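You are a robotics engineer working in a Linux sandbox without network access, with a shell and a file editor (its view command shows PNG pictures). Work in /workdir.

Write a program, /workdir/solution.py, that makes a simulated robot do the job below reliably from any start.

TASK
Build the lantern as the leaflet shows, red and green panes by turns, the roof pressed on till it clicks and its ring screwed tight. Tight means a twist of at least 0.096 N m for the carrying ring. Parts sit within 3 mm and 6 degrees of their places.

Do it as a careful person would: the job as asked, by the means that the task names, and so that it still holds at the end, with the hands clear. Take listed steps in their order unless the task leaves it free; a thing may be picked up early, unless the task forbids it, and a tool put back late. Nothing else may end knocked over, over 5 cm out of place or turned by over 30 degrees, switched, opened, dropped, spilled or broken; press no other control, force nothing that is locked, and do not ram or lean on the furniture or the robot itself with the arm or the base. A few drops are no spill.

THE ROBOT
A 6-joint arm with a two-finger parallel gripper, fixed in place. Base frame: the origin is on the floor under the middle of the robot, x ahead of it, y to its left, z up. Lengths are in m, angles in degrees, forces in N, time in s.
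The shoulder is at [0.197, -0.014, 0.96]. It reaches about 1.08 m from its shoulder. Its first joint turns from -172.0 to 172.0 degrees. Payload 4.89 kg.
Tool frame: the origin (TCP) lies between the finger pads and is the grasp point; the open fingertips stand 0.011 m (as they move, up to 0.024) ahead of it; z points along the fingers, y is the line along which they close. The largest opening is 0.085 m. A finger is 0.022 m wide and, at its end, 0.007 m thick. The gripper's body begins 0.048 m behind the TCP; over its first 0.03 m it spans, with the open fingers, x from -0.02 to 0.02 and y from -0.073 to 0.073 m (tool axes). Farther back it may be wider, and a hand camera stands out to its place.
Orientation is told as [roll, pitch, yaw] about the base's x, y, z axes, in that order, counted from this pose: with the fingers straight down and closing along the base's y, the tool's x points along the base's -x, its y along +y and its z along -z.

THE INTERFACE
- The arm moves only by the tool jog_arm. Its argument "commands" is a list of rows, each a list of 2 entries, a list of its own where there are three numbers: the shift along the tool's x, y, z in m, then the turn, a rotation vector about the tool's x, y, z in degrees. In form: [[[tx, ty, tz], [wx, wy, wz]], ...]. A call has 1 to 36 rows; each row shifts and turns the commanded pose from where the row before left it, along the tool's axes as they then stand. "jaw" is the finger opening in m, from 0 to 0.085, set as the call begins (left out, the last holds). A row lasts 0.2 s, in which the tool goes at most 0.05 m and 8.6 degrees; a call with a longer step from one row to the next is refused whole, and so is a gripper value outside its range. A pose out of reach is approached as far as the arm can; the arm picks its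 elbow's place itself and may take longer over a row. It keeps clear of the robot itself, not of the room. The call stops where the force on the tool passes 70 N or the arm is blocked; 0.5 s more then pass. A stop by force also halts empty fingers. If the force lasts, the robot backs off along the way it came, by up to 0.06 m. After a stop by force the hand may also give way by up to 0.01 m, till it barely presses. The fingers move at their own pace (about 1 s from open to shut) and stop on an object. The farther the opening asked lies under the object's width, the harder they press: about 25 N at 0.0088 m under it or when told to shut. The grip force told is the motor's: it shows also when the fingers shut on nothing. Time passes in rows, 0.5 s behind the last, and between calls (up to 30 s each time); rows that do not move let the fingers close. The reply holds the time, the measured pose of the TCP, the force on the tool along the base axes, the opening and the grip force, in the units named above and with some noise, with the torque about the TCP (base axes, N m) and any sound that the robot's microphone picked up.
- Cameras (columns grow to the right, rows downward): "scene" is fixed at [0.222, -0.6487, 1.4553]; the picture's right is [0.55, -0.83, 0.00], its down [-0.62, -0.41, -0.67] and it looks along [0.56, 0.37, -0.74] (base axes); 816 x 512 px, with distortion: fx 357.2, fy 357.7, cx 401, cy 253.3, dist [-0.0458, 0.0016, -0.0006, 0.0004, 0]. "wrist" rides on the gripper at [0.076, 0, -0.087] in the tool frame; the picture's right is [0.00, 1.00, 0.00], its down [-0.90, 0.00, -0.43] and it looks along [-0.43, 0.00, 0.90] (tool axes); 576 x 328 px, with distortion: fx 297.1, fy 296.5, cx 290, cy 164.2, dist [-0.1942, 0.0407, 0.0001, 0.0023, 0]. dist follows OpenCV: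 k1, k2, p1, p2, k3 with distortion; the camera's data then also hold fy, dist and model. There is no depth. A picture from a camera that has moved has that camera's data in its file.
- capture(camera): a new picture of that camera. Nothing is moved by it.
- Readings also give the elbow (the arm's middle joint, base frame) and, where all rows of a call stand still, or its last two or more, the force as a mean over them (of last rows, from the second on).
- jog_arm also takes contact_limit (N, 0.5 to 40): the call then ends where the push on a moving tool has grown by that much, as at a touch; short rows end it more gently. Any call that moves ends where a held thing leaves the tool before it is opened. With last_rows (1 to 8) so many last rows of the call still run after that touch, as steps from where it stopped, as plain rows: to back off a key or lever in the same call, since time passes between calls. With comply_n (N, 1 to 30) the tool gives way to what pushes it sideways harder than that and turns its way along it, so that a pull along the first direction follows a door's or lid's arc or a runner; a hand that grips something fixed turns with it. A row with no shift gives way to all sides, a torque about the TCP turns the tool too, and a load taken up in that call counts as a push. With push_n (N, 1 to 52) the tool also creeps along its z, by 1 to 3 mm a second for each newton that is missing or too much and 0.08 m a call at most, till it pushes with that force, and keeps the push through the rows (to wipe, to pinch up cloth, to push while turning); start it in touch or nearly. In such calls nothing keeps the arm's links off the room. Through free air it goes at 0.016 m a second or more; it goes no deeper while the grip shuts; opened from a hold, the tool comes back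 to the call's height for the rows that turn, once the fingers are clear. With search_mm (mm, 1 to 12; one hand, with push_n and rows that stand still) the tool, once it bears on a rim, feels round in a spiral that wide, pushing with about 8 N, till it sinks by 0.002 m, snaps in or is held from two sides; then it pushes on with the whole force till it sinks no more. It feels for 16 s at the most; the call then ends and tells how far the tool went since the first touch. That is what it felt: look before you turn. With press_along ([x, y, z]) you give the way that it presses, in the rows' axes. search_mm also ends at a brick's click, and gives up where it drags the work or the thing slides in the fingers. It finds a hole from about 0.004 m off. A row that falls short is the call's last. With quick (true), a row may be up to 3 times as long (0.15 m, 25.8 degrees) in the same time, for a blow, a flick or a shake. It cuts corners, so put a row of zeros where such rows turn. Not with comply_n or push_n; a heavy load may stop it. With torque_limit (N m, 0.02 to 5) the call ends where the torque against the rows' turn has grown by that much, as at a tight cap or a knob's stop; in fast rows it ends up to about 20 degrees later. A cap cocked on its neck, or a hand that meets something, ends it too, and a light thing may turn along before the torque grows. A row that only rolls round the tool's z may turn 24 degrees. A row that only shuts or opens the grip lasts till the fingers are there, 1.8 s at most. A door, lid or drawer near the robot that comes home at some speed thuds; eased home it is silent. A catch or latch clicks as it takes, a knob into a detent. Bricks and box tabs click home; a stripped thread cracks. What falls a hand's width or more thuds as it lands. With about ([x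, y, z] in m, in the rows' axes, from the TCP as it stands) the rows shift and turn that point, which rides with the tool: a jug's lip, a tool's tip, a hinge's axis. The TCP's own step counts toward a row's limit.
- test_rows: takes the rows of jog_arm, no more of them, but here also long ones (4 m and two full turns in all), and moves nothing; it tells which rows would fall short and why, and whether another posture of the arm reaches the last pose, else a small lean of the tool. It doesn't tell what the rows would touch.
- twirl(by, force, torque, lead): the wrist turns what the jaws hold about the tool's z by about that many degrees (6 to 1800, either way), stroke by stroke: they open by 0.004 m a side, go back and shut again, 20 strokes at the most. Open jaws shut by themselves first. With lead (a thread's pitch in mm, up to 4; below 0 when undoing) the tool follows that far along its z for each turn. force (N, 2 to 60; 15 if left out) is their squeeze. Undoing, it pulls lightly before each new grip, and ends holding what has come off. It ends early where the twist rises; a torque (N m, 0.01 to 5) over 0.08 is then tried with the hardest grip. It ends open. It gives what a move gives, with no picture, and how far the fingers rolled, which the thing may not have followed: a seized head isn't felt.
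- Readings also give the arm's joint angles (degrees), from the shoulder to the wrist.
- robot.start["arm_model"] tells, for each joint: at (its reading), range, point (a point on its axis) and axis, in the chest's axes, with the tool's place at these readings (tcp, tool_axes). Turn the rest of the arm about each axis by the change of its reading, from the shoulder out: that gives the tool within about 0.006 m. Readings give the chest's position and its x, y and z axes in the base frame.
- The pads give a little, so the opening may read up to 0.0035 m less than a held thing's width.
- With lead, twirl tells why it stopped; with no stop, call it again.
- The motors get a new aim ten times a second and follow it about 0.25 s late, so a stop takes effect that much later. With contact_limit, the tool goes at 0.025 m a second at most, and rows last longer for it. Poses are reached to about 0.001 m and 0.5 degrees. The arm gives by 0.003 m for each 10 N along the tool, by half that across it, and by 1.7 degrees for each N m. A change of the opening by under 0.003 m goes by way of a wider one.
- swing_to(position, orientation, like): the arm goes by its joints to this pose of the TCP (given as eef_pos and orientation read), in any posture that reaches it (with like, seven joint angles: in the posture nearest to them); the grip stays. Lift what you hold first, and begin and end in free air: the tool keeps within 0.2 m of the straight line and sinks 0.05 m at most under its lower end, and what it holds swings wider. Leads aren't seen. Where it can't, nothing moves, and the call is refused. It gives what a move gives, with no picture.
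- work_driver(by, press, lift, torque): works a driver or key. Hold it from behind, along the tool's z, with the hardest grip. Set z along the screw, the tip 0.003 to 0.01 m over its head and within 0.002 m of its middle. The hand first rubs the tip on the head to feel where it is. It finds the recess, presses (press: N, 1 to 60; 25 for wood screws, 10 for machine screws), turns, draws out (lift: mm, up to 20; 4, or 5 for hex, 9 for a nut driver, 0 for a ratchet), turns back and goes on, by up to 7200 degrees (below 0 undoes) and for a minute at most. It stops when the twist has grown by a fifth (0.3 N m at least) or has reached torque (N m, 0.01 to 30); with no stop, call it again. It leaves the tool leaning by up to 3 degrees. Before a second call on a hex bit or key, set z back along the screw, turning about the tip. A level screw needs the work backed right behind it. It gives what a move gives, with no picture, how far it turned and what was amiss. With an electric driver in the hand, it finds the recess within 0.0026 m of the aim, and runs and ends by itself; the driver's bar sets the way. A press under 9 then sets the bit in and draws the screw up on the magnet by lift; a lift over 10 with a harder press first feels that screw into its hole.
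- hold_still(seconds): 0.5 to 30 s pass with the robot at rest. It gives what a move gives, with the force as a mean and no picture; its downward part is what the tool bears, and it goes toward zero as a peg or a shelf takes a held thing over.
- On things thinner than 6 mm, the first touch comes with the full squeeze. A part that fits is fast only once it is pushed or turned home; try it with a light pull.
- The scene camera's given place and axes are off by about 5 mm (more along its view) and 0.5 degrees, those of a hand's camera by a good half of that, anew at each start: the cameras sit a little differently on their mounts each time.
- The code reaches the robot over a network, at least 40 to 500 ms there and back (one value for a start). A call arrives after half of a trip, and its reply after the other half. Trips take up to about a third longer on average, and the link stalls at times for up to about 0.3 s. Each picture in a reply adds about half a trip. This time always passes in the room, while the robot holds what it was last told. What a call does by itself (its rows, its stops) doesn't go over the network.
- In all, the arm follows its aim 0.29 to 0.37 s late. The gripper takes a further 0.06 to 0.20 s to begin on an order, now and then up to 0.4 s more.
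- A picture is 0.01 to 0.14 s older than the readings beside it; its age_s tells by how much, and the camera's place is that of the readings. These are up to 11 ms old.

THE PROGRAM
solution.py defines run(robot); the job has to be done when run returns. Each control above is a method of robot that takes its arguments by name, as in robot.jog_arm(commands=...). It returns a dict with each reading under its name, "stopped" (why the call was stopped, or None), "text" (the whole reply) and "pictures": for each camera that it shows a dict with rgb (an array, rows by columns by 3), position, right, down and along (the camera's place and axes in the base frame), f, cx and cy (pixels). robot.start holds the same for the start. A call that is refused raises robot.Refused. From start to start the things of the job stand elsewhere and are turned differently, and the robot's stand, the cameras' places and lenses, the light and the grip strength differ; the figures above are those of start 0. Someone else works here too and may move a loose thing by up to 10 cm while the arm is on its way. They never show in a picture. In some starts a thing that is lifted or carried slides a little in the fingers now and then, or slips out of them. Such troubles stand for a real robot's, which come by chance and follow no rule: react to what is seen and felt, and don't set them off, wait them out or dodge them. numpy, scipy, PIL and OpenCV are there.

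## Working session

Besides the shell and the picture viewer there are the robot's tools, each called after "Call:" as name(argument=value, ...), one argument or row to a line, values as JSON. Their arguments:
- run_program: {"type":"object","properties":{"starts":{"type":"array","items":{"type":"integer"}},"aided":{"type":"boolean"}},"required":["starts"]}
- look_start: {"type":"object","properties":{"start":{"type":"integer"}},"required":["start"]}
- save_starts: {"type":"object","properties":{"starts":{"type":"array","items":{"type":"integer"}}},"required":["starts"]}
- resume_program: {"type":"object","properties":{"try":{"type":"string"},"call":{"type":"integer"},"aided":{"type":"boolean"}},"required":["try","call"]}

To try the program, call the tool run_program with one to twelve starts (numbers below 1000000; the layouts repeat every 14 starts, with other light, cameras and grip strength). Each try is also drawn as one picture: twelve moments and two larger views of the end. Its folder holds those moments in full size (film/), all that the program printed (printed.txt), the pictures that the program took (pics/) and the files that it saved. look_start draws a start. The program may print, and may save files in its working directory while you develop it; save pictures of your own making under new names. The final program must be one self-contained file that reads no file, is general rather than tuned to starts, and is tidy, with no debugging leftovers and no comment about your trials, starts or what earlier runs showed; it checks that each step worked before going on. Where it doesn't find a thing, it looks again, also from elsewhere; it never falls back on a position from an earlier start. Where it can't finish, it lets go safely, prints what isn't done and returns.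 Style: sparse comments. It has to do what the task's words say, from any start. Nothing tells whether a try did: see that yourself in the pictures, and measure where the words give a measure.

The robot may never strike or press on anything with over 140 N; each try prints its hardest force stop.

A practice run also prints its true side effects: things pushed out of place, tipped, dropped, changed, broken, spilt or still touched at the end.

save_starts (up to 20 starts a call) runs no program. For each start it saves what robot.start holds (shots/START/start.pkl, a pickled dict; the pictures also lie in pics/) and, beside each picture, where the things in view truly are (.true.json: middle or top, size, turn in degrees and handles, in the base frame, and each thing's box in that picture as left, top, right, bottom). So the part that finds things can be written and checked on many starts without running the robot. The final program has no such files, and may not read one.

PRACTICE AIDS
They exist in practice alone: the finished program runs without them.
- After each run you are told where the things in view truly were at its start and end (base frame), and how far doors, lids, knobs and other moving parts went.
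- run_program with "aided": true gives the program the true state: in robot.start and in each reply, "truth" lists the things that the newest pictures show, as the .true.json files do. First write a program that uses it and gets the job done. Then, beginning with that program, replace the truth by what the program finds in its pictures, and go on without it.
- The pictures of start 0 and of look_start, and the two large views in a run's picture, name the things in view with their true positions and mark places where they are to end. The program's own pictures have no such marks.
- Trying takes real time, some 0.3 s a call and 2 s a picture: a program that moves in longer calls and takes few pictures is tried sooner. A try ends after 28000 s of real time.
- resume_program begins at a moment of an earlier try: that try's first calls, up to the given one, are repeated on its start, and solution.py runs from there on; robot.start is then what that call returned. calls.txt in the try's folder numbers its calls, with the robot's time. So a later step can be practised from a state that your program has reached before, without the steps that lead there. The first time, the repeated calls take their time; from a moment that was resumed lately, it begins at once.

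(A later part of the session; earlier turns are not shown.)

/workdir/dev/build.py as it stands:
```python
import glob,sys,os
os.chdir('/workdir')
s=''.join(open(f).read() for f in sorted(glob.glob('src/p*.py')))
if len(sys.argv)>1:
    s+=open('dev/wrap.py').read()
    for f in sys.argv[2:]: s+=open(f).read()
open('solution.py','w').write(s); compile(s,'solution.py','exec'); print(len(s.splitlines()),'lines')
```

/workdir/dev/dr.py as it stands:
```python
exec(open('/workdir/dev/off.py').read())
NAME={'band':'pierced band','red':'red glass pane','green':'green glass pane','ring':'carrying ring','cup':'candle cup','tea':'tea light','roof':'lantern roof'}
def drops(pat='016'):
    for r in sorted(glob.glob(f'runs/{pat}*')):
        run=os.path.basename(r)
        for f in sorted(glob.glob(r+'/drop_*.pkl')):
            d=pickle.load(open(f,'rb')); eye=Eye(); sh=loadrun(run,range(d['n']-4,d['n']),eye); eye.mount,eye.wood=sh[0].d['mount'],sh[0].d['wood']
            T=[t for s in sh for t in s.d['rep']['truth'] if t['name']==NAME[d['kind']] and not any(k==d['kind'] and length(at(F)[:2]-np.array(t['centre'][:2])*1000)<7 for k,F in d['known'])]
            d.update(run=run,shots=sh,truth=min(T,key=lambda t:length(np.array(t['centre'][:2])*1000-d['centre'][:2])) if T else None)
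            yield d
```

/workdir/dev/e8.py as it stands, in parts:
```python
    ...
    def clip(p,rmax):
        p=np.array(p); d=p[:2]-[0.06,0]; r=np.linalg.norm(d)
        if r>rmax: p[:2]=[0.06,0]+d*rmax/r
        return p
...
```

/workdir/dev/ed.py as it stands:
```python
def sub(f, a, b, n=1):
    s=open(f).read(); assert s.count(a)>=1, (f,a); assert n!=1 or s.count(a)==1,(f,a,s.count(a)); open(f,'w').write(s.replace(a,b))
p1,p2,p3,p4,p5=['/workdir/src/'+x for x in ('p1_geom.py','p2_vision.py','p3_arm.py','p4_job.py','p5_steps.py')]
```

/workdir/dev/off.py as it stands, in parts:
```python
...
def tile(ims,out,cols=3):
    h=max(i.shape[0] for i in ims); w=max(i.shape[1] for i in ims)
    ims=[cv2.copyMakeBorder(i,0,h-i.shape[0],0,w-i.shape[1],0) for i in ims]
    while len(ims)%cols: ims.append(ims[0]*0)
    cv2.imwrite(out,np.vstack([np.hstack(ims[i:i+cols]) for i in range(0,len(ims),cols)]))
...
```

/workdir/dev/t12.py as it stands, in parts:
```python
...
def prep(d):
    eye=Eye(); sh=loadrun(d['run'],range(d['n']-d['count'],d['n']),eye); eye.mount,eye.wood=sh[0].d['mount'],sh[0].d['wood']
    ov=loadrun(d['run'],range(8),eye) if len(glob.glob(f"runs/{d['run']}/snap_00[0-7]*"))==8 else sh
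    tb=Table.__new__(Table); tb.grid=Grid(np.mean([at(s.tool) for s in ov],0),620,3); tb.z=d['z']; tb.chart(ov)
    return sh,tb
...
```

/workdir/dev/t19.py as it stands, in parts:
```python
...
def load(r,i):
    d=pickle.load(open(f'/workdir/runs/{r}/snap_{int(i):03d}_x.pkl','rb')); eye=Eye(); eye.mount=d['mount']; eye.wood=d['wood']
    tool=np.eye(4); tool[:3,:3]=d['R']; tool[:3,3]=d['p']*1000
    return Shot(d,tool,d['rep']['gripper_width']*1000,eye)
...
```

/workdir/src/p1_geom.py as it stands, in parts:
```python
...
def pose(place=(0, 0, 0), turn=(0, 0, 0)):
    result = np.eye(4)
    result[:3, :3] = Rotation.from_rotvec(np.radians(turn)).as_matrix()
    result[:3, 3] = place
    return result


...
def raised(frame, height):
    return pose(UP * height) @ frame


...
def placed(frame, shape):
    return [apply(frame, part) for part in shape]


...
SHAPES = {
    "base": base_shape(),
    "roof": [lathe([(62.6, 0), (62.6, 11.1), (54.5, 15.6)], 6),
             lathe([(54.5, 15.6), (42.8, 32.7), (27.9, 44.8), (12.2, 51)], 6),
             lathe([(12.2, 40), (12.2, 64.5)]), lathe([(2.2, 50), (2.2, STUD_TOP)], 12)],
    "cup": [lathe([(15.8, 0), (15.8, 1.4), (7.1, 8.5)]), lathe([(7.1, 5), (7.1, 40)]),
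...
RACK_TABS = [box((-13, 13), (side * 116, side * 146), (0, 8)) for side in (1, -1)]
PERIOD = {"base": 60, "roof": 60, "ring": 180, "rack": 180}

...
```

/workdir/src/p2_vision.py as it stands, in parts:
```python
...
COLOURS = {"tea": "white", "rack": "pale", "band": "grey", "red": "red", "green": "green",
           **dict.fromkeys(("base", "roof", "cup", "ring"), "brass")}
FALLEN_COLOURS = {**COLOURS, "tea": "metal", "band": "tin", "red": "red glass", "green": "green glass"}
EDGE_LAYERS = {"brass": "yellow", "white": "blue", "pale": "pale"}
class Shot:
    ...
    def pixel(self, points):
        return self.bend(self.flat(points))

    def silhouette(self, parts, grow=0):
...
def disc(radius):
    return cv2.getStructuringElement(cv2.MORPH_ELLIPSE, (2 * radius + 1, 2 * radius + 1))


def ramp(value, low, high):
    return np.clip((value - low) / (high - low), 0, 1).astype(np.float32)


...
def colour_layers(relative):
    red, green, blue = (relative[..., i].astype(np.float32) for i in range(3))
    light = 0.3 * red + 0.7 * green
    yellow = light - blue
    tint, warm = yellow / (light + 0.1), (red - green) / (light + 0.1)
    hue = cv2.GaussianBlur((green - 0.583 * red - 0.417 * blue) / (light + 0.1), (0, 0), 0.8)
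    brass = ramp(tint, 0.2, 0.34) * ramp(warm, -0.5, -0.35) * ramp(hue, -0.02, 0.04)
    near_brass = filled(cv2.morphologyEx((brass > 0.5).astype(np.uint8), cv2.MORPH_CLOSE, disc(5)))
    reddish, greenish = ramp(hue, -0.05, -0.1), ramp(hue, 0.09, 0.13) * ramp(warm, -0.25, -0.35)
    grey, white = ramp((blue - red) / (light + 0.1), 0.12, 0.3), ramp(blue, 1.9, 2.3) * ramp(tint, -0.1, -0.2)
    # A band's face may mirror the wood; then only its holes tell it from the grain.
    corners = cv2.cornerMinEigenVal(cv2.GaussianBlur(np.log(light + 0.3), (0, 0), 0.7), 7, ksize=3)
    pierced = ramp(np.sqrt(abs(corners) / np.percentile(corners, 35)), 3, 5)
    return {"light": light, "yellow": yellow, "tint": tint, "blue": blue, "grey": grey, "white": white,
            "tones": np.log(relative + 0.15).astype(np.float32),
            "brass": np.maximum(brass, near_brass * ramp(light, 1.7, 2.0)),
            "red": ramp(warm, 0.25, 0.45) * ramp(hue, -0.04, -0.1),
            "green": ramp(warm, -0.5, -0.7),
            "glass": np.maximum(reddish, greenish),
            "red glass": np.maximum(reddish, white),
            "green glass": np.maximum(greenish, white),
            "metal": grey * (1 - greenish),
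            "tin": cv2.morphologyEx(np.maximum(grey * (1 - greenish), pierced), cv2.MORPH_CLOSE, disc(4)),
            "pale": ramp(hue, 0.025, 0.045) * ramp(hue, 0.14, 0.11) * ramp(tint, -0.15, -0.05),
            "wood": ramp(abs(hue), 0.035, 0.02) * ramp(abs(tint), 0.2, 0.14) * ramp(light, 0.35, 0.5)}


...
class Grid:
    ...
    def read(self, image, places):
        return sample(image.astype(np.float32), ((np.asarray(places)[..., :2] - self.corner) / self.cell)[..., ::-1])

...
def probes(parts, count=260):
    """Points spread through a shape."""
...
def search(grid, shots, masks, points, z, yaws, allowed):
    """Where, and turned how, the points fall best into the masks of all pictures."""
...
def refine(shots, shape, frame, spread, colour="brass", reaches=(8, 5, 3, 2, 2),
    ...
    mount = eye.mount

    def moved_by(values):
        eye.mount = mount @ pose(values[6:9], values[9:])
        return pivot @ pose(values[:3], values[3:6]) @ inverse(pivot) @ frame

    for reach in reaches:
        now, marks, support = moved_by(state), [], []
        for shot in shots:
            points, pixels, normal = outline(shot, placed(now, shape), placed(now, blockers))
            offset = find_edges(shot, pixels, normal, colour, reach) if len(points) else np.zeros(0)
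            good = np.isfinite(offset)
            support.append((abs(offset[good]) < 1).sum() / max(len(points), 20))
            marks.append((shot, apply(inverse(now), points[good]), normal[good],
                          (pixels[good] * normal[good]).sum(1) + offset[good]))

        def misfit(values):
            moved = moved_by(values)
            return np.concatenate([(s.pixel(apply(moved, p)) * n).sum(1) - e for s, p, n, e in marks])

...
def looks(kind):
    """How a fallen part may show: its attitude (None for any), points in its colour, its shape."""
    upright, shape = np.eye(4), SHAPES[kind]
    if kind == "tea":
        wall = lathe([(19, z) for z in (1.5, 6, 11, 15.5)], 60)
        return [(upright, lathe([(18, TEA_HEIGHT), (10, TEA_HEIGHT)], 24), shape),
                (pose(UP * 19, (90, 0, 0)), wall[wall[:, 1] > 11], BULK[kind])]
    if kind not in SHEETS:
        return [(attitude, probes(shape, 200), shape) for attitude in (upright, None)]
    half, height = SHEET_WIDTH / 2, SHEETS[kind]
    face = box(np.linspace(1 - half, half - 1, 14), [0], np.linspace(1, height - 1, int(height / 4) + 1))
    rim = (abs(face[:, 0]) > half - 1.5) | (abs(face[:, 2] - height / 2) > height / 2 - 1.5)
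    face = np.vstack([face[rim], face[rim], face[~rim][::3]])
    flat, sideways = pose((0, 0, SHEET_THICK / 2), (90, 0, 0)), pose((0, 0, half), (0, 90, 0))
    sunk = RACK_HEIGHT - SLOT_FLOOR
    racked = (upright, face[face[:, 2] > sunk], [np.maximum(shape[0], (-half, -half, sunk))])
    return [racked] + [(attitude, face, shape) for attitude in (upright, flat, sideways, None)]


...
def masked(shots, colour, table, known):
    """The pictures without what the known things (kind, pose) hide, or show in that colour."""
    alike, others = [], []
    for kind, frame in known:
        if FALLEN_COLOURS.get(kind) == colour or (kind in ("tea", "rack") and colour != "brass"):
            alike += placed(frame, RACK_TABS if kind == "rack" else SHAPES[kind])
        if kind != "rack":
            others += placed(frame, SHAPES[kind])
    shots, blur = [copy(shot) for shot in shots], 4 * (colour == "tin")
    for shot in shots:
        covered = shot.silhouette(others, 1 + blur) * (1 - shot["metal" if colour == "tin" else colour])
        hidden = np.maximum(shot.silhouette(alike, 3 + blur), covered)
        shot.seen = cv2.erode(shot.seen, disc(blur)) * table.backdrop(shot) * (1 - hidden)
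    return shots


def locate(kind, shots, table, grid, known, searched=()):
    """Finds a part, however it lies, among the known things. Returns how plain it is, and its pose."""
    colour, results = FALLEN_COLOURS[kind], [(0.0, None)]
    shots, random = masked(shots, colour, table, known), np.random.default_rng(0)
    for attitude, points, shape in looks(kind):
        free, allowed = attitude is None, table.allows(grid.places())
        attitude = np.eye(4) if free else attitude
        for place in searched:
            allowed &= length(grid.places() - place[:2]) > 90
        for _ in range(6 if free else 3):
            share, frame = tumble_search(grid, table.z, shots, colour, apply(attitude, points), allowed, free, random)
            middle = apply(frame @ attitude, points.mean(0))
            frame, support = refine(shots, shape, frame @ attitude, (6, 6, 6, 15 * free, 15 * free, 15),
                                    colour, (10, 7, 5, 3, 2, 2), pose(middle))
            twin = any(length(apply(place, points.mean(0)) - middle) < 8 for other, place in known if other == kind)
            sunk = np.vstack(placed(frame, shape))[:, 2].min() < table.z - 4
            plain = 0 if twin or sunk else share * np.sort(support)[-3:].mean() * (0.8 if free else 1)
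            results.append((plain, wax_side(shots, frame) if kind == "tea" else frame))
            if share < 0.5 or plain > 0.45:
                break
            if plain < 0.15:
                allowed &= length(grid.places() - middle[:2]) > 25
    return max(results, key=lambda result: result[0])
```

View /workdir/v/a.png

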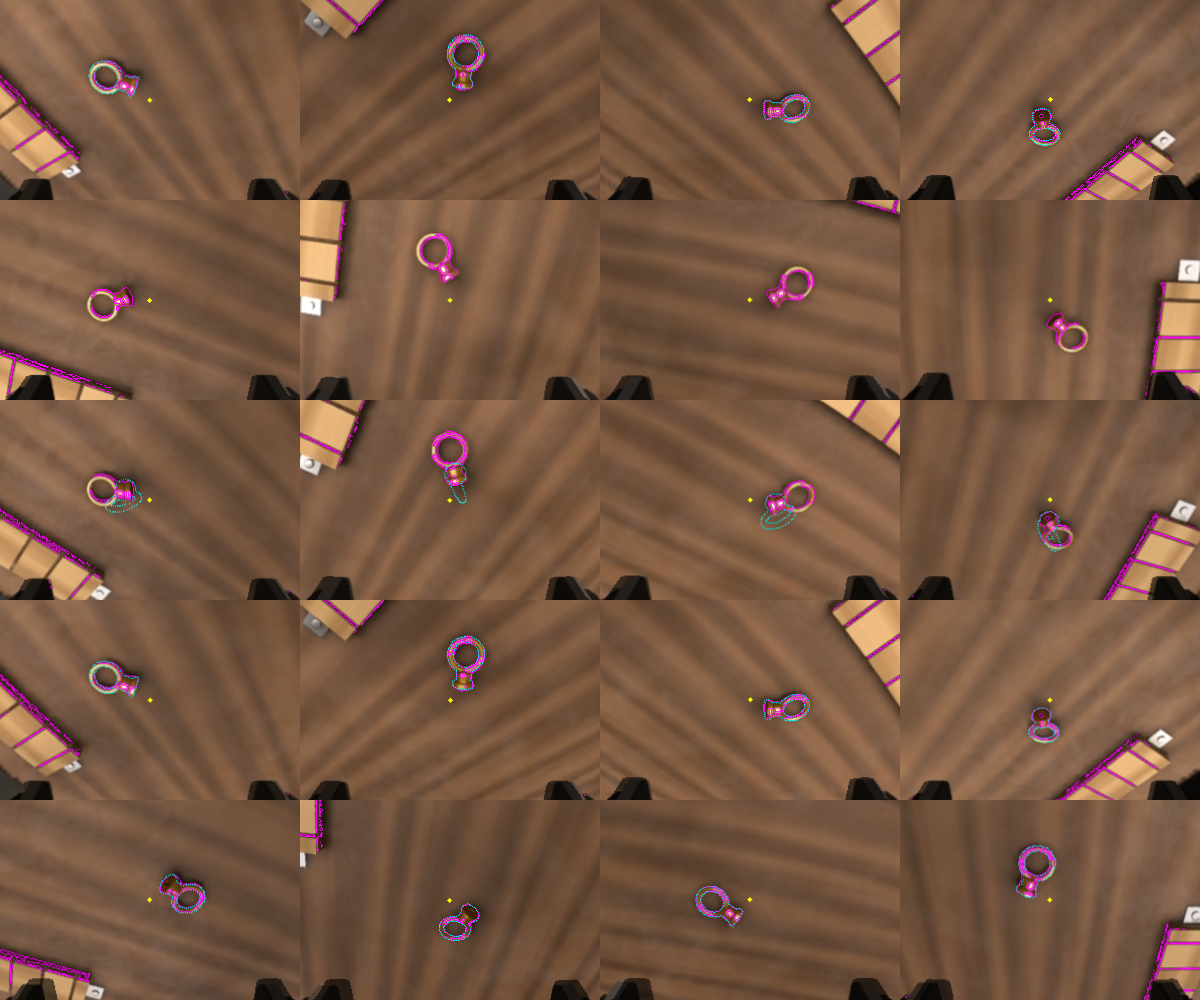

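```bash
cd /workdir && cat > dev/t26.py <<'E'
exec(open('/workdir/dev/t12.py').read().rsplit("if __name"+"__",1)[0])
ims=[]
for a in ['030_start122:62','030_start122:74','030_start116:59']:
    run,n=a.split(':'); d=pickle.load(open(f'runs/{run}/loc_{int(n):03d}.pkl','rb')); d['run']=run; sh,tb=prep(d)
    c=np.array([435.7,-620,745.]) if '122' in run else np.array([420.5,-704.6,746])
    for s in sh[::3]:
        p=tuple(map(float,s.pixel(c))); L=s['light']; th=cv2.morphologyEx(L,cv2.MORPH_TOPHAT,disc(5))
        g=lambda x:cv2.cvtColor(np.clip(x*255,0,255).astype(np.uint8),cv2.COLOR_GRAY2BGR)
        for im in (bgr(s),g(s['brass']),g(s['tint']*2),g(th),g(L/3)): ims.append(cv2.resize(cv2.getRectSubPix(im,(80,70),p),None,fx=2.4,fy=2.4,interpolation=cv2.INTER_NEAREST))
tile(ims,'v/a.png',10)
E
python3 dev/t26.py; python3 - <<'E'
import glob,pickle,collections
print(collections.Counter((lambda d:(d['kind'],d['count']))(pickle.load(open(f,'rb'))) for f in glob.glob('/workdir/runs/*/loc_*.pkl')))
E
```

```text
Counter({('green', 4): 215, ('red', 4): 196, ('band', 4): 149, ('cup', 4): 54, ('tea', 4): 51, ('ring', 4): 36, ('green', 8): 22, ('red', 8): 16, ('tea', 8): 16, ('cup', 8): 11, ('roof', 4): 11, ('ring', 8): 6, ('band', 8): 3})
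```

View /workdir/v/a.png

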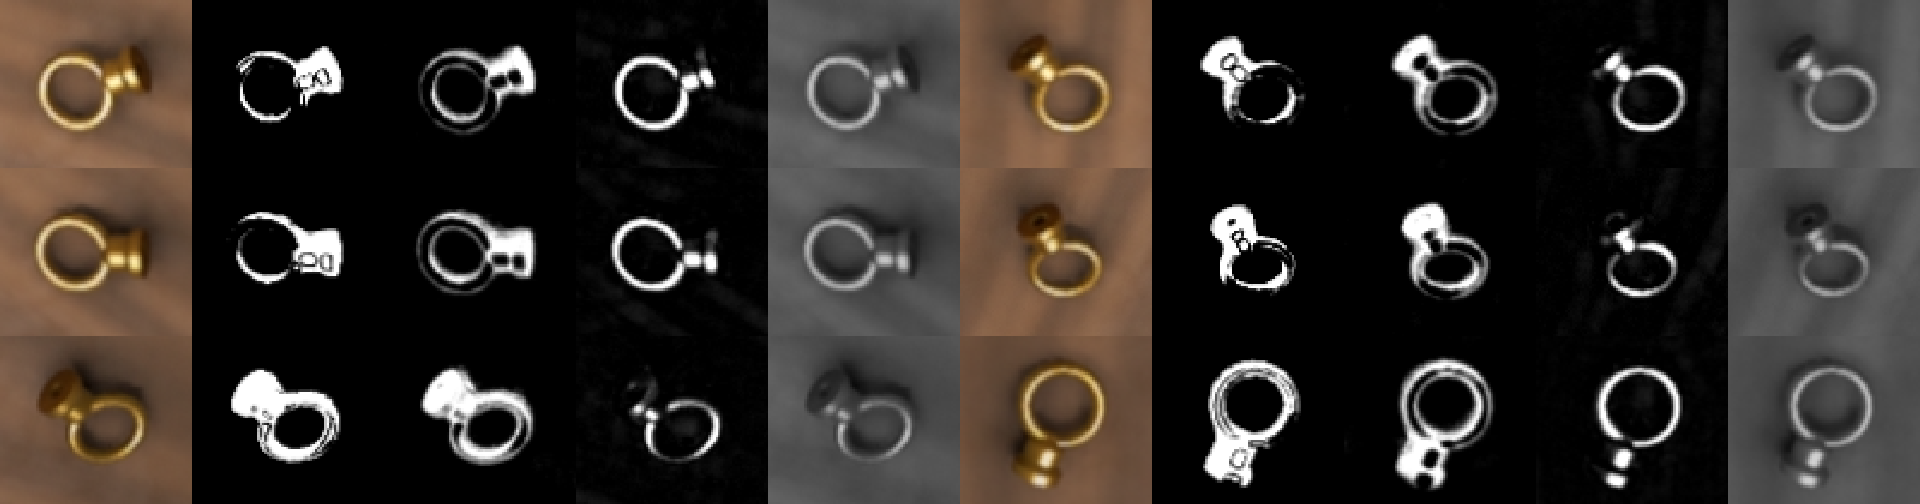

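```bash
cd /workdir && (timeout 280 python3 dev/t12.py ring > /tmp/r0.txt); cp src/p2_vision.py /tmp/p2.bak; python3 - <<'E'
exec(open('dev/ed.py').read())
sub(p2,'''FALLEN_COLOURS = {**COLOURS, "tea": "metal", "band": "tin", "red": "red glass", "green": "green glass"}''',
'''FALLEN_COLOURS = {"tea": "metal", "rack": "pale", "band": "tin", "red": "red glass", "green": "green glass",
                  **dict.fromkeys(("base", "roof", "cup", "ring"), "shiny brass")}''')
sub(p2,'''    reddish, greenish = ramp''','''    brass = np.maximum(brass, near_brass * ramp(light, 1.7, 2.0))
    glint = ramp(cv2.morphologyEx(light, cv2.MORPH_TOPHAT, disc(5)), 0.25, 0.5)
    reddish, greenish = ramp''')
sub(p2,'''            "brass": np.maximum(brass, near_brass * ramp(light, 1.7, 2.0)),
''','''            "brass": brass, "shiny brass": np.maximum(brass, glint),
''')
sub(p2,'and colour != "brass"):','and colour != "shiny brass"):')
E
(timeout 280 python3 dev/t12.py ring > /tmp/r1.txt); paste <(sed -E 's/ring => //; s/ [0-9]+s$//' /tmp/r0.txt) <(sed -E 's/.*=> //' /tmp/r1.txt) | tr -s ' '
```

```text
025s44:86/4 0.77 tilt 0 unseen [ 397. -614. 764.]	0.83 tilt 0 unseen [ 397. -614. 763.] 1s
025s45:121/4 0.16 tilt 0 unseen [ 644. -550. 765.]	0.17 tilt 0 unseen [ 644. -552. 763.] 3s
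025s45:125/4 0.25 tilt 18 unseen [ 652. -548. 768.]	0.10 tilt 138 unseen [ 825. -253. 853.] 3s
025s45:133/8 0.14 tilt 0 unseen [ 646. -551. 765.]	0.40 tilt 78 unseen [1016. 11. 762.] 20s
025s45:137/4 0.11 tilt 0 unseen [ 646. -548. 769.]	0.24 tilt 124 unseen [ 646. -541. 757.] 5s
025s45:145/8 0.24 tilt 101 unseen [ 633. -560. 747.]	0.42 tilt 92 unseen [1027. 4. 760.] 19s
025s45:149/4 0.10 tilt 0 unseen [ 646. -548. 768.]	0.47 tilt 102 unseen [ 633. -559. 746.] 3s
025s50:66/4 0.76 tilt 0 unseen [ 654. -434. 765.]	0.81 tilt 0 unseen [ 654. -434. 764.] 1s
026s63:120/4 0.52 tilt 100 unseen [ 625. -640. 747.]	0.58 tilt 103 unseen [ 625. -640. 746.] 2s
026s63:126/4 0.41 tilt 101 unseen [ 527. -616. 747.]	0.54 tilt 102 unseen [ 526. -616. 746.] 3s
026s63:130/4 0.44 tilt 101 unseen [ 525. -615. 747.]	0.59 tilt 101 unseen [ 524. -614. 746.] 2s
026s66:102/4 0.74 tilt 0 unseen [ 423. -651. 763.]	0.80 tilt 0 unseen [ 423. -651. 763.] 1s
026s68:114/4 0.40 tilt 100 unseen [ 615. -492. 746.]	0.55 tilt 103 unseen [ 615. -492. 745.] 1s
026s68:118/4 0.48 tilt 101 unseen [ 609. -508. 746.]	0.52 tilt 103 unseen [ 609. -508. 746.] 2s
026s68:122/4 0.34 tilt 101 unseen [ 549. -547. 746.]	0.54 tilt 103 unseen [ 549. -548. 745.] 4s
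026s68:126/4 0.00	0.29 tilt 161 unseen [ 542. -544. 760.] 5s
027s106:70/4 0.33 tilt 100 unseen [ 487. -538. 747.]	0.62 tilt 101 unseen [ 487. -538. 746.] 2s
027s106:74/4 0.24 tilt 101 unseen [ 487. -538. 746.]	0.05 tilt 133 unseen [ 379. -588. 756.] 3s
027s106:78/4 0.51 tilt 100 unseen [ 525. -592. 747.]	0.55 tilt 103 unseen [ 525. -591. 746.] 2s
027s106:82/4 0.49 tilt 100 unseen [ 538. -579. 747.]	0.58 tilt 102 unseen [ 538. -579. 746.] 2s
027s106:86/4 0.40 tilt 100 unseen [ 525. -616. 747.]	0.52 tilt 102 unseen [ 525. -617. 746.] 2s
027s108:65/4 0.42 tilt 101 unseen [ 391. -685. 746.]	0.49 tilt 103 unseen [ 390. -685. 745.] 2s
027s108:69/4 0.12 tilt 76 unseen [ 406. -659. 752.]	0.53 tilt 102 unseen [ 405. -663. 746.] 3s
027s109:83/4 0.28 tilt 100 unseen [ 460. -460. 747.]	0.47 tilt 101 unseen [ 459. -459. 746.] 2s
027s109:87/4 0.18 tilt 104 unseen [ 460. -460. 747.]	0.08 tilt 136 unseen [ 369. -437. 759.] 2s
027s109:95/8 0.10 tilt 173 unseen [ 471. -457. 762.]	0.43 tilt 101 unseen [925. 110. 755.] 21s
027s109:99/4 0.06 tilt 138 unseen [ 476. -461. 761.]	0.54 tilt 102 unseen [ 460. -460. 745.] 3s
027s109:107/8 0.09 tilt 18 unseen [ 471. -461. 771.]	0.48 tilt 83 unseen [923. 110. 757.] 14s
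027s109:111/4 0.31 tilt 100 unseen [ 460. -460. 747.]	0.55 tilt 100 unseen [ 460. -460. 746.] 1s
030s116:59/4 0.42 tilt 100 unseen [ 420. -705. 747.]	0.55 tilt 102 unseen [ 420. -704. 746.] 2s
030s122:58/4 0.27 tilt 102 unseen [ 436. -617. 745.]	0.48 tilt 102 unseen [ 436. -616. 745.] 2s
030s122:62/4 0.00	0.10 tilt 0 unseen [ 297. -580. 762.] 2s
030s122:70/8 0.08 tilt 0 unseen [ 435. -636. 767.]	0.39 tilt 86 unseen [852. -31. 756.] 20s
030s122:74/4 0.07 tilt 0 unseen [ 435. -634. 768.]	0.45 tilt 100 unseen [ 436. -617. 745.] 3s
030s122:82/8 0.06 tilt 0 unseen [ 438. -630. 767.]	0.39 tilt 91 unseen [854. -30. 755.] 19s
030s122:86/4 0.35 tilt 101 unseen [ 436. -617. 745.]	0.47 tilt 100 unseen [ 436. -616. 745.] 2s
031s11:107/4 0.71 tilt 0 unseen [ 493. -456. 764.]	0.78 tilt 0 unseen [ 493. -456. 764.] 1s
031s5:139/4 0.75 tilt 0 unseen [ 668. -580. 764.]	0.80 tilt 0 unseen [ 668. -580. 763.] 1s
031s6:226/4 0.73 tilt 0 unseen [ 389. -584. 764.]	0.79 tilt 0 unseen [ 389. -584. 764.] 1s
031s7:131/4 0.70 tilt 0 unseen [ 688. -428. 764.]	0.73 tilt 0 unseen [ 687. -428. 764.] 1s
031s8:118/4 0.66 tilt 0 unseen [ 532. -548. 764.]	0.77 tilt 0 unseen [ 532. -548. 764.] 1s
031s9:219/4 0.73 tilt 0 unseen [ 577. -530. 764.]	0.81 tilt 0 unseen [ 576. -530. 764.] 1s
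016s18:38/4 0.82 tilt 0 unseen [ 500. -614. 765.]	0.83 tilt 0 unseen [ 500. -614. 765.] 1s
016s22:38/4 0.42 tilt 89 unseen [ 570. -510. 751.]	0.54 tilt 91 unseen [ 570. -510. 750.] 2s
016s27:38/4 0.83 tilt 0 unseen [ 479. -573. 765.]	0.83 tilt 0 unseen [ 479. -573. 765.] 1s
016s28:38/4 0.81 tilt 0 unseen [ 529. -662. 765.]	0.84 tilt 0 unseen [ 529. -662. 765.] 1s
```

```bash
cd /workdir && cp /tmp/p2.bak src/p2_vision.py && python3 - <<'E'
exec(open('dev/ed.py').read())
sub(p2,'''FALLEN_COLOURS = {**COLOURS, "tea": "metal", "band": "tin", "red": "red glass", "green": "green glass"}''',
'''FALLEN_COLOURS = {"tea": "metal", "band": "tin", "red": "red glass", "green": "green glass",
                  **dict.fromkeys(("base", "roof", "cup", "ring"), "shiny")}''')
sub(p2,'''            "red glass": np.maximum''','''            "glint": ramp(cv2.morphologyEx(light, cv2.MORPH_TOPHAT, disc(5)), 0.25, 0.5),
            "red glass": np.maximum''')
sub(p2,'''    alike, others = [], []
    for kind, frame in known:
        if FALLEN_COLOURS.get(kind) == colour or (kind in ("tea", "rack") and colour != "brass"):
            alike += placed(frame, RACK_TABS if kind == "rack" else SHAPES[kind])
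        if kind != "rack":
            others += placed(frame, SHAPES[kind])
''','''    alike, others, racks = [], [], []
    for kind, frame in known:
        if FALLEN_COLOURS.get(kind) == colour or (kind in ("tea", "rack") and colour != "shiny"):
            alike += placed(frame, RACK_TABS if kind == "rack" else SHAPES[kind])
        if kind == "rack":
            racks += placed(frame, SHAPES[kind] + RACK_TABS)
        else:
            others += placed(frame, SHAPES[kind])
''')
sub(p2,'''    for shot in shots:
        covered =''','''    for shot in shots:
        shiny = np.maximum(shot["brass"], shot["glint"] * (1 - shot.silhouette(racks + others, 3)))
        shot.layers = {**shot.layers, "shiny": shiny}
        covered =''')
sub(p2,'''        return [(attitude, probes(shape, 200), shape) for attitude in (upright, None)]
''','''        lying = [pose(turn=(tilt, 0, 0)) for tilt in LYING_TILTS.get(kind, ())]
        lying = [raised(turn, -np.vstack(placed(turn, shape))[:, 2].min()) for turn in lying]
        return [(attitude, probes(shape, 200), shape) for attitude in [upright, *lying, None]]
''')
sub(p1,'''PERIOD = {''','''LYING_TILTS = {"cup": (81, 180), "ring": (101,)}
PERIOD = {''')
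E
(timeout 280 python3 dev/t12.py ring > /tmp/r1.txt); sed -i 's/^                                    colour, (10, 7, 5, 3, 2, 2), pose(middle))/                                    "brass" if colour == "shiny" else colour, (10, 7, 5, 3, 2, 2), pose(middle))/' src/p2_vision.py; (timeout 280 python3 dev/t12.py ring > /tmp/r2.txt); paste <(sed -E 's/ring => //; s/ [0-9]+s$//; s/tilt.*//' /tmp/r0.txt) <(sed -E 's/.*=> //; s/ [0-9]+s$//' /tmp/r1.txt) <(sed -E 's/.*=> //' /tmp/r2.txt) | sed 's/unseen//g; s/tilt//g' | tr -s ' ' | grep -v -E " 0\.[678][0-9] .* 0\.[78][0-9] 0 "; grep -h "TRUTH candle cup" runs/0[23]*/log.txt | awk '{print $NF}' | sort -n | uniq -c | tr '\n' ';'
```

```text
025s44:86/4 0.77 	0.83 0 [ 397. -614. 763.]	0.80 0 [ 397. -614. 764.] 2s
025s45:121/4 0.16 	0.61 101 [ 633. -560. 746.]	0.52 101 [ 633. -560. 746.] 3s
025s45:125/4 0.25 	0.32 101 [ 633. -560. 746.]	0.36 101 [ 633. -560. 746.] 7s
025s45:133/8 0.14 	0.59 101 [ 633. -557. 748.]	0.44 101 [ 633. -559. 747.] 25s
025s45:137/4 0.11 	0.55 101 [ 633. -560. 746.]	0.57 101 [ 633. -560. 746.] 3s
025s45:145/8 0.24 	0.57 101 [ 633. -558. 749.]	0.44 101 [ 633. -560. 747.] 26s
025s45:149/4 0.10 	0.57 101 [ 633. -559. 746.]	0.58 101 [ 633. -559. 746.] 2s
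025s50:66/4 0.76 	0.81 0 [ 654. -434. 764.]	0.79 0 [ 654. -434. 765.] 2s
026s63:120/4 0.52 	0.69 101 [ 626. -640. 746.]	0.69 101 [ 625. -640. 747.] 3s
026s63:126/4 0.41 	0.71 101 [ 526. -616. 746.]	0.61 101 [ 527. -616. 747.] 2s
026s63:130/4 0.44 	0.72 101 [ 524. -614. 746.]	0.63 101 [ 525. -615. 747.] 2s
026s66:102/4 0.74 	0.80 0 [ 423. -651. 763.]	0.79 0 [ 423. -651. 763.] 2s
026s68:114/4 0.40 	0.68 101 [ 615. -492. 745.]	0.57 101 [ 615. -492. 746.] 4s
026s68:118/4 0.48 	0.66 101 [ 609. -508. 746.]	0.68 101 [ 609. -508. 746.] 2s
026s68:122/4 0.34 	0.67 101 [ 549. -548. 746.]	0.54 101 [ 549. -547. 746.] 5s
026s68:126/4 0.00	0.68 101 [ 549. -548. 745.]	0.58 101 [ 549. -548. 745.] 4s
027s106:70/4 0.33 	0.67 101 [ 487. -538. 746.]	0.49 101 [ 487. -538. 746.] 4s
027s106:74/4 0.24 	0.67 101 [ 488. -538. 746.]	0.38 101 [ 487. -538. 746.] 6s
027s106:78/4 0.51 	0.71 101 [ 525. -591. 746.]	0.68 101 [ 525. -592. 747.] 2s
027s106:82/4 0.49 	0.70 101 [ 538. -579. 746.]	0.67 101 [ 538. -579. 747.] 3s
027s106:86/4 0.40 	0.75 101 [ 524. -616. 745.]	0.59 101 [ 525. -616. 747.] 3s
027s108:65/4 0.42 	0.65 101 [ 390. -685. 745.]	0.61 101 [ 391. -685. 746.] 3s
027s108:69/4 0.12 	0.65 101 [ 406. -662. 746.]	0.58 101 [ 406. -663. 746.] 3s
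027s109:83/4 0.28 	0.63 101 [ 459. -459. 746.]	0.49 101 [ 460. -460. 747.] 5s
027s109:87/4 0.18 	0.68 101 [ 460. -461. 748.]	0.34 101 [ 460. -460. 748.] 6s
027s109:95/8 0.10 	0.59 101 [ 459. -459. 748.]	0.21 101 [ 460. -460. 747.] 24s
027s109:99/4 0.06 	0.65 101 [ 460. -459. 745.]	0.45 101 [ 460. -460. 747.] 6s
027s109:107/8 0.09 	0.54 101 [ 459. -459. 747.]	0.23 101 [ 460. -461. 746.] 24s
027s109:111/4 0.31 	0.65 101 [ 460. -460. 746.]	0.49 101 [ 460. -460. 747.] 4s
030s116:59/4 0.42 	0.72 101 [ 420. -704. 746.]	0.59 101 [ 420. -705. 747.] 2s
030s122:58/4 0.27 	0.63 101 [ 435. -616. 745.]	0.51 101 [ 436. -617. 745.] 5s
030s122:62/4 0.00	0.56 101 [ 435. -617. 745.]	0.32 101 [ 436. -616. 743.] 7s
030s122:70/8 0.08 	0.71 101 [ 435. -616. 748.]	0.24 101 [ 436. -617. 745.] 27s
030s122:74/4 0.07 	0.56 101 [ 437. -617. 746.]	0.37 101 [ 436. -617. 745.] 7s
030s122:82/8 0.06 	0.72 101 [ 435. -616. 747.]	0.31 101 [ 437. -618. 745.] 28s
030s122:86/4 0.35 	0.60 101 [ 436. -617. 746.]	0.50 101 [ 436. -617. 745.] 2s
031s11:107/4 0.71 	0.78 0 [ 493. -456. 764.]	0.76 0 [ 493. -456. 764.] 2s
031s5:139/4 0.75 	0.80 0 [ 668. -580. 763.]	0.79 0 [ 668. -580. 764.] 2s
031s6:226/4 0.73 	0.78 0 [ 389. -584. 764.]	0.77 0 [ 389. -584. 764.] 2s
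031s7:131/4 0.70 	0.72 0 [ 687. -428. 764.]	0.75 0 [ 688. -428. 764.] 2s
031s8:118/4 0.66 	0.77 0 [ 532. -548. 764.]	0.73 0 [ 532. -548. 764.] 2s
031s9:219/4 0.73 	0.81 0 [ 576. -530. 764.]	0.77 0 [ 577. -530. 764.] 2s
016s18:38/4 0.82 	0.83 0 [ 500. -614. 765.]	0.84 0 [ 500. -614. 765.] 3s
016s22:38/4 0.42 	0.54 91 [ 570. -510. 750.]	0.33 119 [ 580. -505. 755.] 8s
016s27:38/4 0.83 	0.83 0 [ 479. -573. 765.]	0.86 0 [ 479. -573. 765.] 2s
016s28:38/4 0.81 	0.84 0 [ 529. -662. 765.]	0.84 0 [ 529. -662. 765.] 2s
    254 0;     13 1;      1 3;      1 5;      2 6;      1 7;     11 80;      1 180;
```

```bash
cd /workdir && sed -i 's/"brass" if colour == "shiny" else colour, (10/colour, (10/' src/p2_vision.py && sed -i 's/"cup": (81, 180)/"cup": (80, 180)/' src/p1_geom.py && cp src/p2_vision.py /tmp/p2.new && cp /tmp/p2.bak src/p2_vision.py && (timeout 280 python3 dev/t12.py cup roof > /tmp/r0.txt); cp /tmp/p2.new src/p2_vision.py; (timeout 290 python3 dev/t12.py cup roof > /tmp/r1.txt); wc -l /tmp/r[01].txt; paste <(sed -E 's/ => / /; s/ [0-9]+s$//' /tmp/r0.txt) <(sed -E 's/.*=> //' /tmp/r1.txt) | sed 's/unseen//g; s/tilt//g' | tr -s ' ' | python3 -c "
import sys,re
for l in sys.stdin:
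    a,b=l.rstrip().split('\t'); sa=float(a.split()[2]); sb=float(b.split()[0])
    ea=re.search(r'\[(.*)\]',a); eb=re.search(r'\[(.*)\]',b)
    d=max(abs(float(x)-float(y)) for x,y in zip(ea[1].split(),eb[1].split())) if ea and eb else 99
    if d>1.1 or sb<sa-0.1 or sb<0.4: print(l.rstrip())
"
```

```text
  84 /tmp/r0.txt
  84 /tmp/r1.txt
 168 total
025s45:30/4 cup 0.33 0 7 [ 0.7 0.1 -0.4]	0.42 0 7 [ 0.1 -0.8 1.4] 8s
025s45:34/4 cup 0.24 164 7 [-2.9 -7.9 34. ]	0.25 180 7 [-3.6 3.7 3.1] 8s
025s45:39/4 cup 0.39 0 7 [-0.8 -1.8 -1. ]	0.31 0 7 [2.1 0.1 1.2] 7s
025s45:44/4 cup 0.38 0 7 [-0.7 -2.1 -0.5]	0.42 0 7 [ 0.1 -1.2 1.7] 7s
025s45:49/4 cup 0.40 0 7 [ 1.4 -1.8 -0.5]	0.40 0 7 [-0.6 -2. 2.5] 7s
025s45:54/4 cup 0.35 0 7 [-0.9 -1.7 -1.2]	0.32 0 7 [1.8 0.2 1.2] 7s
025s45:58/4 cup 0.41 0 7 [-1.2 -2.1 2.4]	0.28 158 7 [ 1.3 -4.2 30.9] 7s
025s45:63/4 cup 0.40 0 7 [ 1.1 -1.8 -0.6]	0.43 0 7 [-1. -2.1 2.6] 7s
025s49:18/4 cup 0.11 142 180 [ 5.9 -7.9 6.3]	0.15 141 180 [ 2. -12.4 3.3] 5s
025s49:22/4 cup 0.04 33 180 [ 0.3 -13. 0.5]	0.05 80 180 [ -9.2 -23.9 2.2] 2s
025s49:30/8 cup 0.08 152 180 [5. 8. 9.4]	0.07 0 180 [ 1.2 1.9 -6.9] 9s
025s49:34/4 cup 0.18 54 180 [ 1.9 -14.6 -0.4]	0.25 54 180 [ 2.4 -15.3 -0.7] 5s
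025s49:42/8 cup 0.14 156 180 [ 4.9 -6. 1.6]	0.13 180 180 [ 1.9 -0.1 0.6] 10s
025s49:46/4 cup 0.07 83 180 [ -0.7 -16.5 8.6]	0.18 64 180 [ 3.8 -15.7 -0.9] 5s
025s49:54/8 cup 0.07 0 180 [-6.2 0.8 2.9]	0.06 0 180 [-3.2 4.8 -0.1] 9s
025s49:58/4 cup 0.05 0 180 [ 1.1 -24. -10.4]	0.08 80 180 [-11.7 -23.8 3.9] 2s
025s49:62/4 cup 0.05 28 180 [ 6.7 -19.7 4.3]	0.17 180 180 [ 1.1 -1.2 0.2] 2s
025s52:20/4 cup 0.19 58 0 [ 2. -7.2 11.2]	0.18 53 0 [ 6.6 -9.8 6.4] 8s
025s52:24/4 cup 0.05 0 0 [20.2 8.9 9.6]	0.09 80 0 [13.8 13.9 8.2] 2s
025s52:32/8 cup 0.08 133 0 [-6.1 -4.6 20. ]	0.11 180 0 [-3.3 0.3 10.7] 23s
025s52:36/4 cup 0.18 141 0 [ 7.6 2.1 12.1]	0.24 146 0 [ 3.5 4.6 12.2] 7s
025s52:44/8 cup 0.10 149 0 [-10.6 -3.8 35.2]	0.17 146 0 [-13.7 -5.1 37.7] 25s
025s52:48/4 cup 0.25 0 0 [ 1. -0.9 -0.8]	0.25 46 0 [ 1.6 -10.2 4.4] 8s
025s52:56/8 cup 0.11 0 0 [-2.3 -0.8 4.9]	0.14 157 0 [ 4.8 1.1 10.9] 20s
025s52:60/4 cup 0.09 148 0 [11.9 3.8 15.5]	0.12 153 0 [12.4 2. 10.5] 5s
025s52:64/4 cup 0.23 149 0 [ 7.8 4.4 10. ]	0.25 38 0 [11.6 9.2 -1.1] 6s
025s52:81/4 cup 0.17 0 0 [0.8 0.1 0.1]	0.18 0 0 [ 7.6 -0.6 -9.4] 7s
025s52:85/4 cup 0.21 58 0 [ 15.3 -15.5 -2.1]	0.15 36 0 [ 0.2 -5.6 24.2] 5s
025s52:93/8 cup 0.18 55 0 [-9.1 3.9 23.7]	0.21 80 0 [-15.2 4. 20. ] 30s
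025s52:97/4 cup 0.28 40 0 [11.4 5. 2.5]	0.26 154 0 [9.6 8. 4.2] 5s
025s52:105/8 cup 0.18 148 0 [-0.9 6.3 17.1]	0.17 44 0 [-8.9 2.2 21.3] 23s
025s52:109/4 cup 0.30 0 0 [ 1.5 0.3 -0.7]	0.37 134 0 [4.1 7.5 8.2] 7s
025s52:127/4 cup 0.22 147 0 [ 3.2 5.7 13. ]	0.19 148 0 [ 2.4 6. 13.8] 7s
025s52:131/4 cup 0.02 0 0 [13.7 -0.5 29.2]	0.07 93 0 [-8.4 8.8 25.3] 3s
025s52:139/8 cup 0.15 151 0 [2.4 6.5 8.9]	0.18 151 0 [2.2 5.3 5.8] 19s
025s52:143/4 cup 0.15 158 0 [3.4 4.2 8.2]	0.23 50 0 [10.6 14. 1.2] 4s
025s52:151/8 cup 0.07 49 0 [-7.4 10. 21.1]	0.10 146 0 [ 1.1 5. 13.1] 18s
025s52:155/4 cup 0.16 143 0 [ 1.7 4.8 14.4]	0.20 141 0 [-3.2 1.6 19.8] 6s
025s52:163/8 cup 0.01 0 0 [ 9.8 19.2 7.9]	0.04 180 0 [ 4.2 8.7 -7.4] 8s
025s52:167/4 cup 0.06 148 0 [14. 2.2 22.5]	0.11 39 0 [12.2 -0.4 24.5] 5s
025s52:171/4 cup 0.20 52 0 [-0.8 12.4 5.2]	0.23 47 0 [ 1. 13.3 3.3] 6s
```

```bash
cd /workdir && cat > dev/slips2.py <<'E'
import glob,re,sys,numpy as np
rows=[]
for f in sorted(glob.glob('/workdir/runs/0*/log.txt')):
    run=f.split('/')[3]
    if int(run[:3])<int(sys.argv[1]): continue
    base=None; t0=None; kind=None; lastpose=None; reg=True; prev=None; low=False
    for l in open(f):
        w=l.split()
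        if len(w)<3: continue
        try: t=float(w[0])
        except: continue
        if w[2]=='>install': kind=w[3].split(',')[0]
        if w[2]=='>lower_into' and kind=='cup': base=np.array([float(x) for x in re.search(r'<(\S+) (\S+)',l).groups()])
        if w[2]=='close_on' and l.strip().endswith('True'): t0=t; reg=',True)' in l; p0=np.array([float(x) for x in re.search(r'<(\S+) (\S+) (\S+)',l).groups()]); low=False
        if w[2]=='>lower_into': low=True
        if w[2]=='**': m=re.search(r'<(\S+) (\S+) (\S+)',l); lastpose=(t,np.array([float(x) for x in m.groups()])) if m else lastpose
        if 'slipped out' in l and prev!=t and t0:
            prev=t; p=lastpose[1] if lastpose and lastpose[0]==t else None
            rows.append((run[:3]+'s'+run[9:],kind,reg,t-t0,None if p is None else np.linalg.norm(p[:2]-p0[:2]),None if p is None else p[2]-p0[2],None if p is None or base is None else np.linalg.norm(p[:2]-base),low))
f=lambda v:'  -' if v is None else '%3.0f'%v
print(len(rows),'slips; irregular',sum(not r[2] for r in rows))
print(' | '.join('%s %s t%.1f xy%s z%s b%s%s'%(r[0],r[1],r[3],f(r[4]),f(r[5]),f(r[6]),' LOW' if r[7] else '') for r in rows if r[2]))
E
python3 dev/slips2.py 17
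```

```text
55 slips; irregular 28
026s56 cup t3.6 xy  3 z134 b  - | 026s63 ring t4.0 xy  1 z194 b413 | 026s65 band t4.4 xy168 z135 b311 | 026s68 cup t4.2 xy  1 z128 b  - | 026s68 ring t7.8 xy168 z203 b250 | 027s102 green t260.4 xy238 z144 b  5 LOW | 027s106 band t2.6 xy  0 z 54 b356 | 027s106 band t3.6 xy 31 z127 b403 | 027s106 ring t4.0 xy  2 z198 b336 | 027s108 band t4.8 xy193 z126 b 22 | 027s108 band t3.8 xy 40 z135 b 98 | 027s108 ring t3.5 xy  1 z142 b435 | 027s109 cup t3.7 xy  2 z137 b  - | 027s109 ring t4.2 xy  1 z201 b529 | 028s68 None t4.3 xy  9 z137 b  - | 030s116 red t3.3 xy  7 z128 b313 | 030s116 ring t3.7 xy  2 z202 b499 | 030s120 green t3.8 xy 16 z128 b141 | 030s120 band t4.4 xy100 z127 b294 | 030s122 ring t4.0 xy  1 z197 b445 | 031s1 green t3.6 xy  5 z128 b160 | 031s1 green t3.6 xy  6 z138 b151 | 031s6 green t3.5 xy 20 z128 b141 | 031s7 band t3.7 xy 22 z137 b338 | 031s7 ring t7.7 xy358 z202 b 74 | 032s0 green t3.6 xy 14 z134 b224 | 032s2 red t3.6 xy  5 z125 b339
```

```bash
cd /workdir && python3 dev/build.py && awk 'length>120{print FILENAME": "FNR}' solution.py; cat > dev/unused.py <<'E'
import ast,re,collections
s=open('/workdir/solution.py').read(); t=ast.parse(s); words=collections.Counter(re.findall(r'[A-Za-z_]\w*',s))
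for n in ast.walk(t):
    if isinstance(n,(ast.FunctionDef,ast.ClassDef)) and words[n.name]<2: print('unused',n.name)
    if isinstance(n,ast.FunctionDef):
        used={x.id for x in ast.walk(n) if isinstance(x,ast.Name) and isinstance(x.ctx,ast.Load)}
        for a in n.args.args:
            if a.arg not in used and a.arg!='self': print('arg',n.name,a.arg)
        for x in ast.walk(n):
            if isinstance(x,ast.Name) and isinstance(x.ctx,ast.Store) and x.id not in used and x.id!='_': print('local',n.name,x.id)
    if isinstance(n,ast.Attribute) and isinstance(n.ctx,ast.Store) and words[n.attr]<2: print('attr',n.attr)
for n in t.body:
    for x in ast.walk(n) if isinstance(n,ast.Assign) else []:
        if isinstance(x,ast.Name) and isinstance(x.ctx,ast.Store) and words[x.id]<2: print('const',x.id)
    if isinstance(n,(ast.Import,ast.ImportFrom)):
        for a in n.names:
            if words[a.asname or a.name]<2: print('import',a.name)
print(len(re.findall(r'^\s*#',s,re.M)),'comment lines',s.count('"""')//2,'docstrings')
E
python3 dev/unused.py; timeout 500 python3 dev/t7.py | cut -c1-150; python3 dev/build.py dev
```

```text
1739 lines
unused __getitem__
17 comment lines 88 docstrings
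0  | 0.2
1  | cup:l12,408 tea:l21,423 red:l6,slot 1.1
2  tea:l0,130 drag 177 l12 | cup:l3,366 red:l6,slot 0.5
3  park 91 l33 cup:l48,496 drag 140 l0 | tea:l6,351 red:l6,slot red:l15,slot 3.8
4  drag 33 l0 | 0.3
5  drag 64 l0 | tea:l3,137 red:l6,slot red:l18,slot 0.5
6  | cup:l12,301 tea:l3,360 0.3
7  | tea:l21,322 red:l6,slot 0.6
8  | 0.2
9  | cup:l6,127 red:l6,slot red:l18,slot 0.3
10  drag 30 l0 | 0.6
11  | tea:l15,225 0.4
12  | red:l6,slot red:l18,slot 0.2
13  | tea:l9,285 0.3
1822 lines
```

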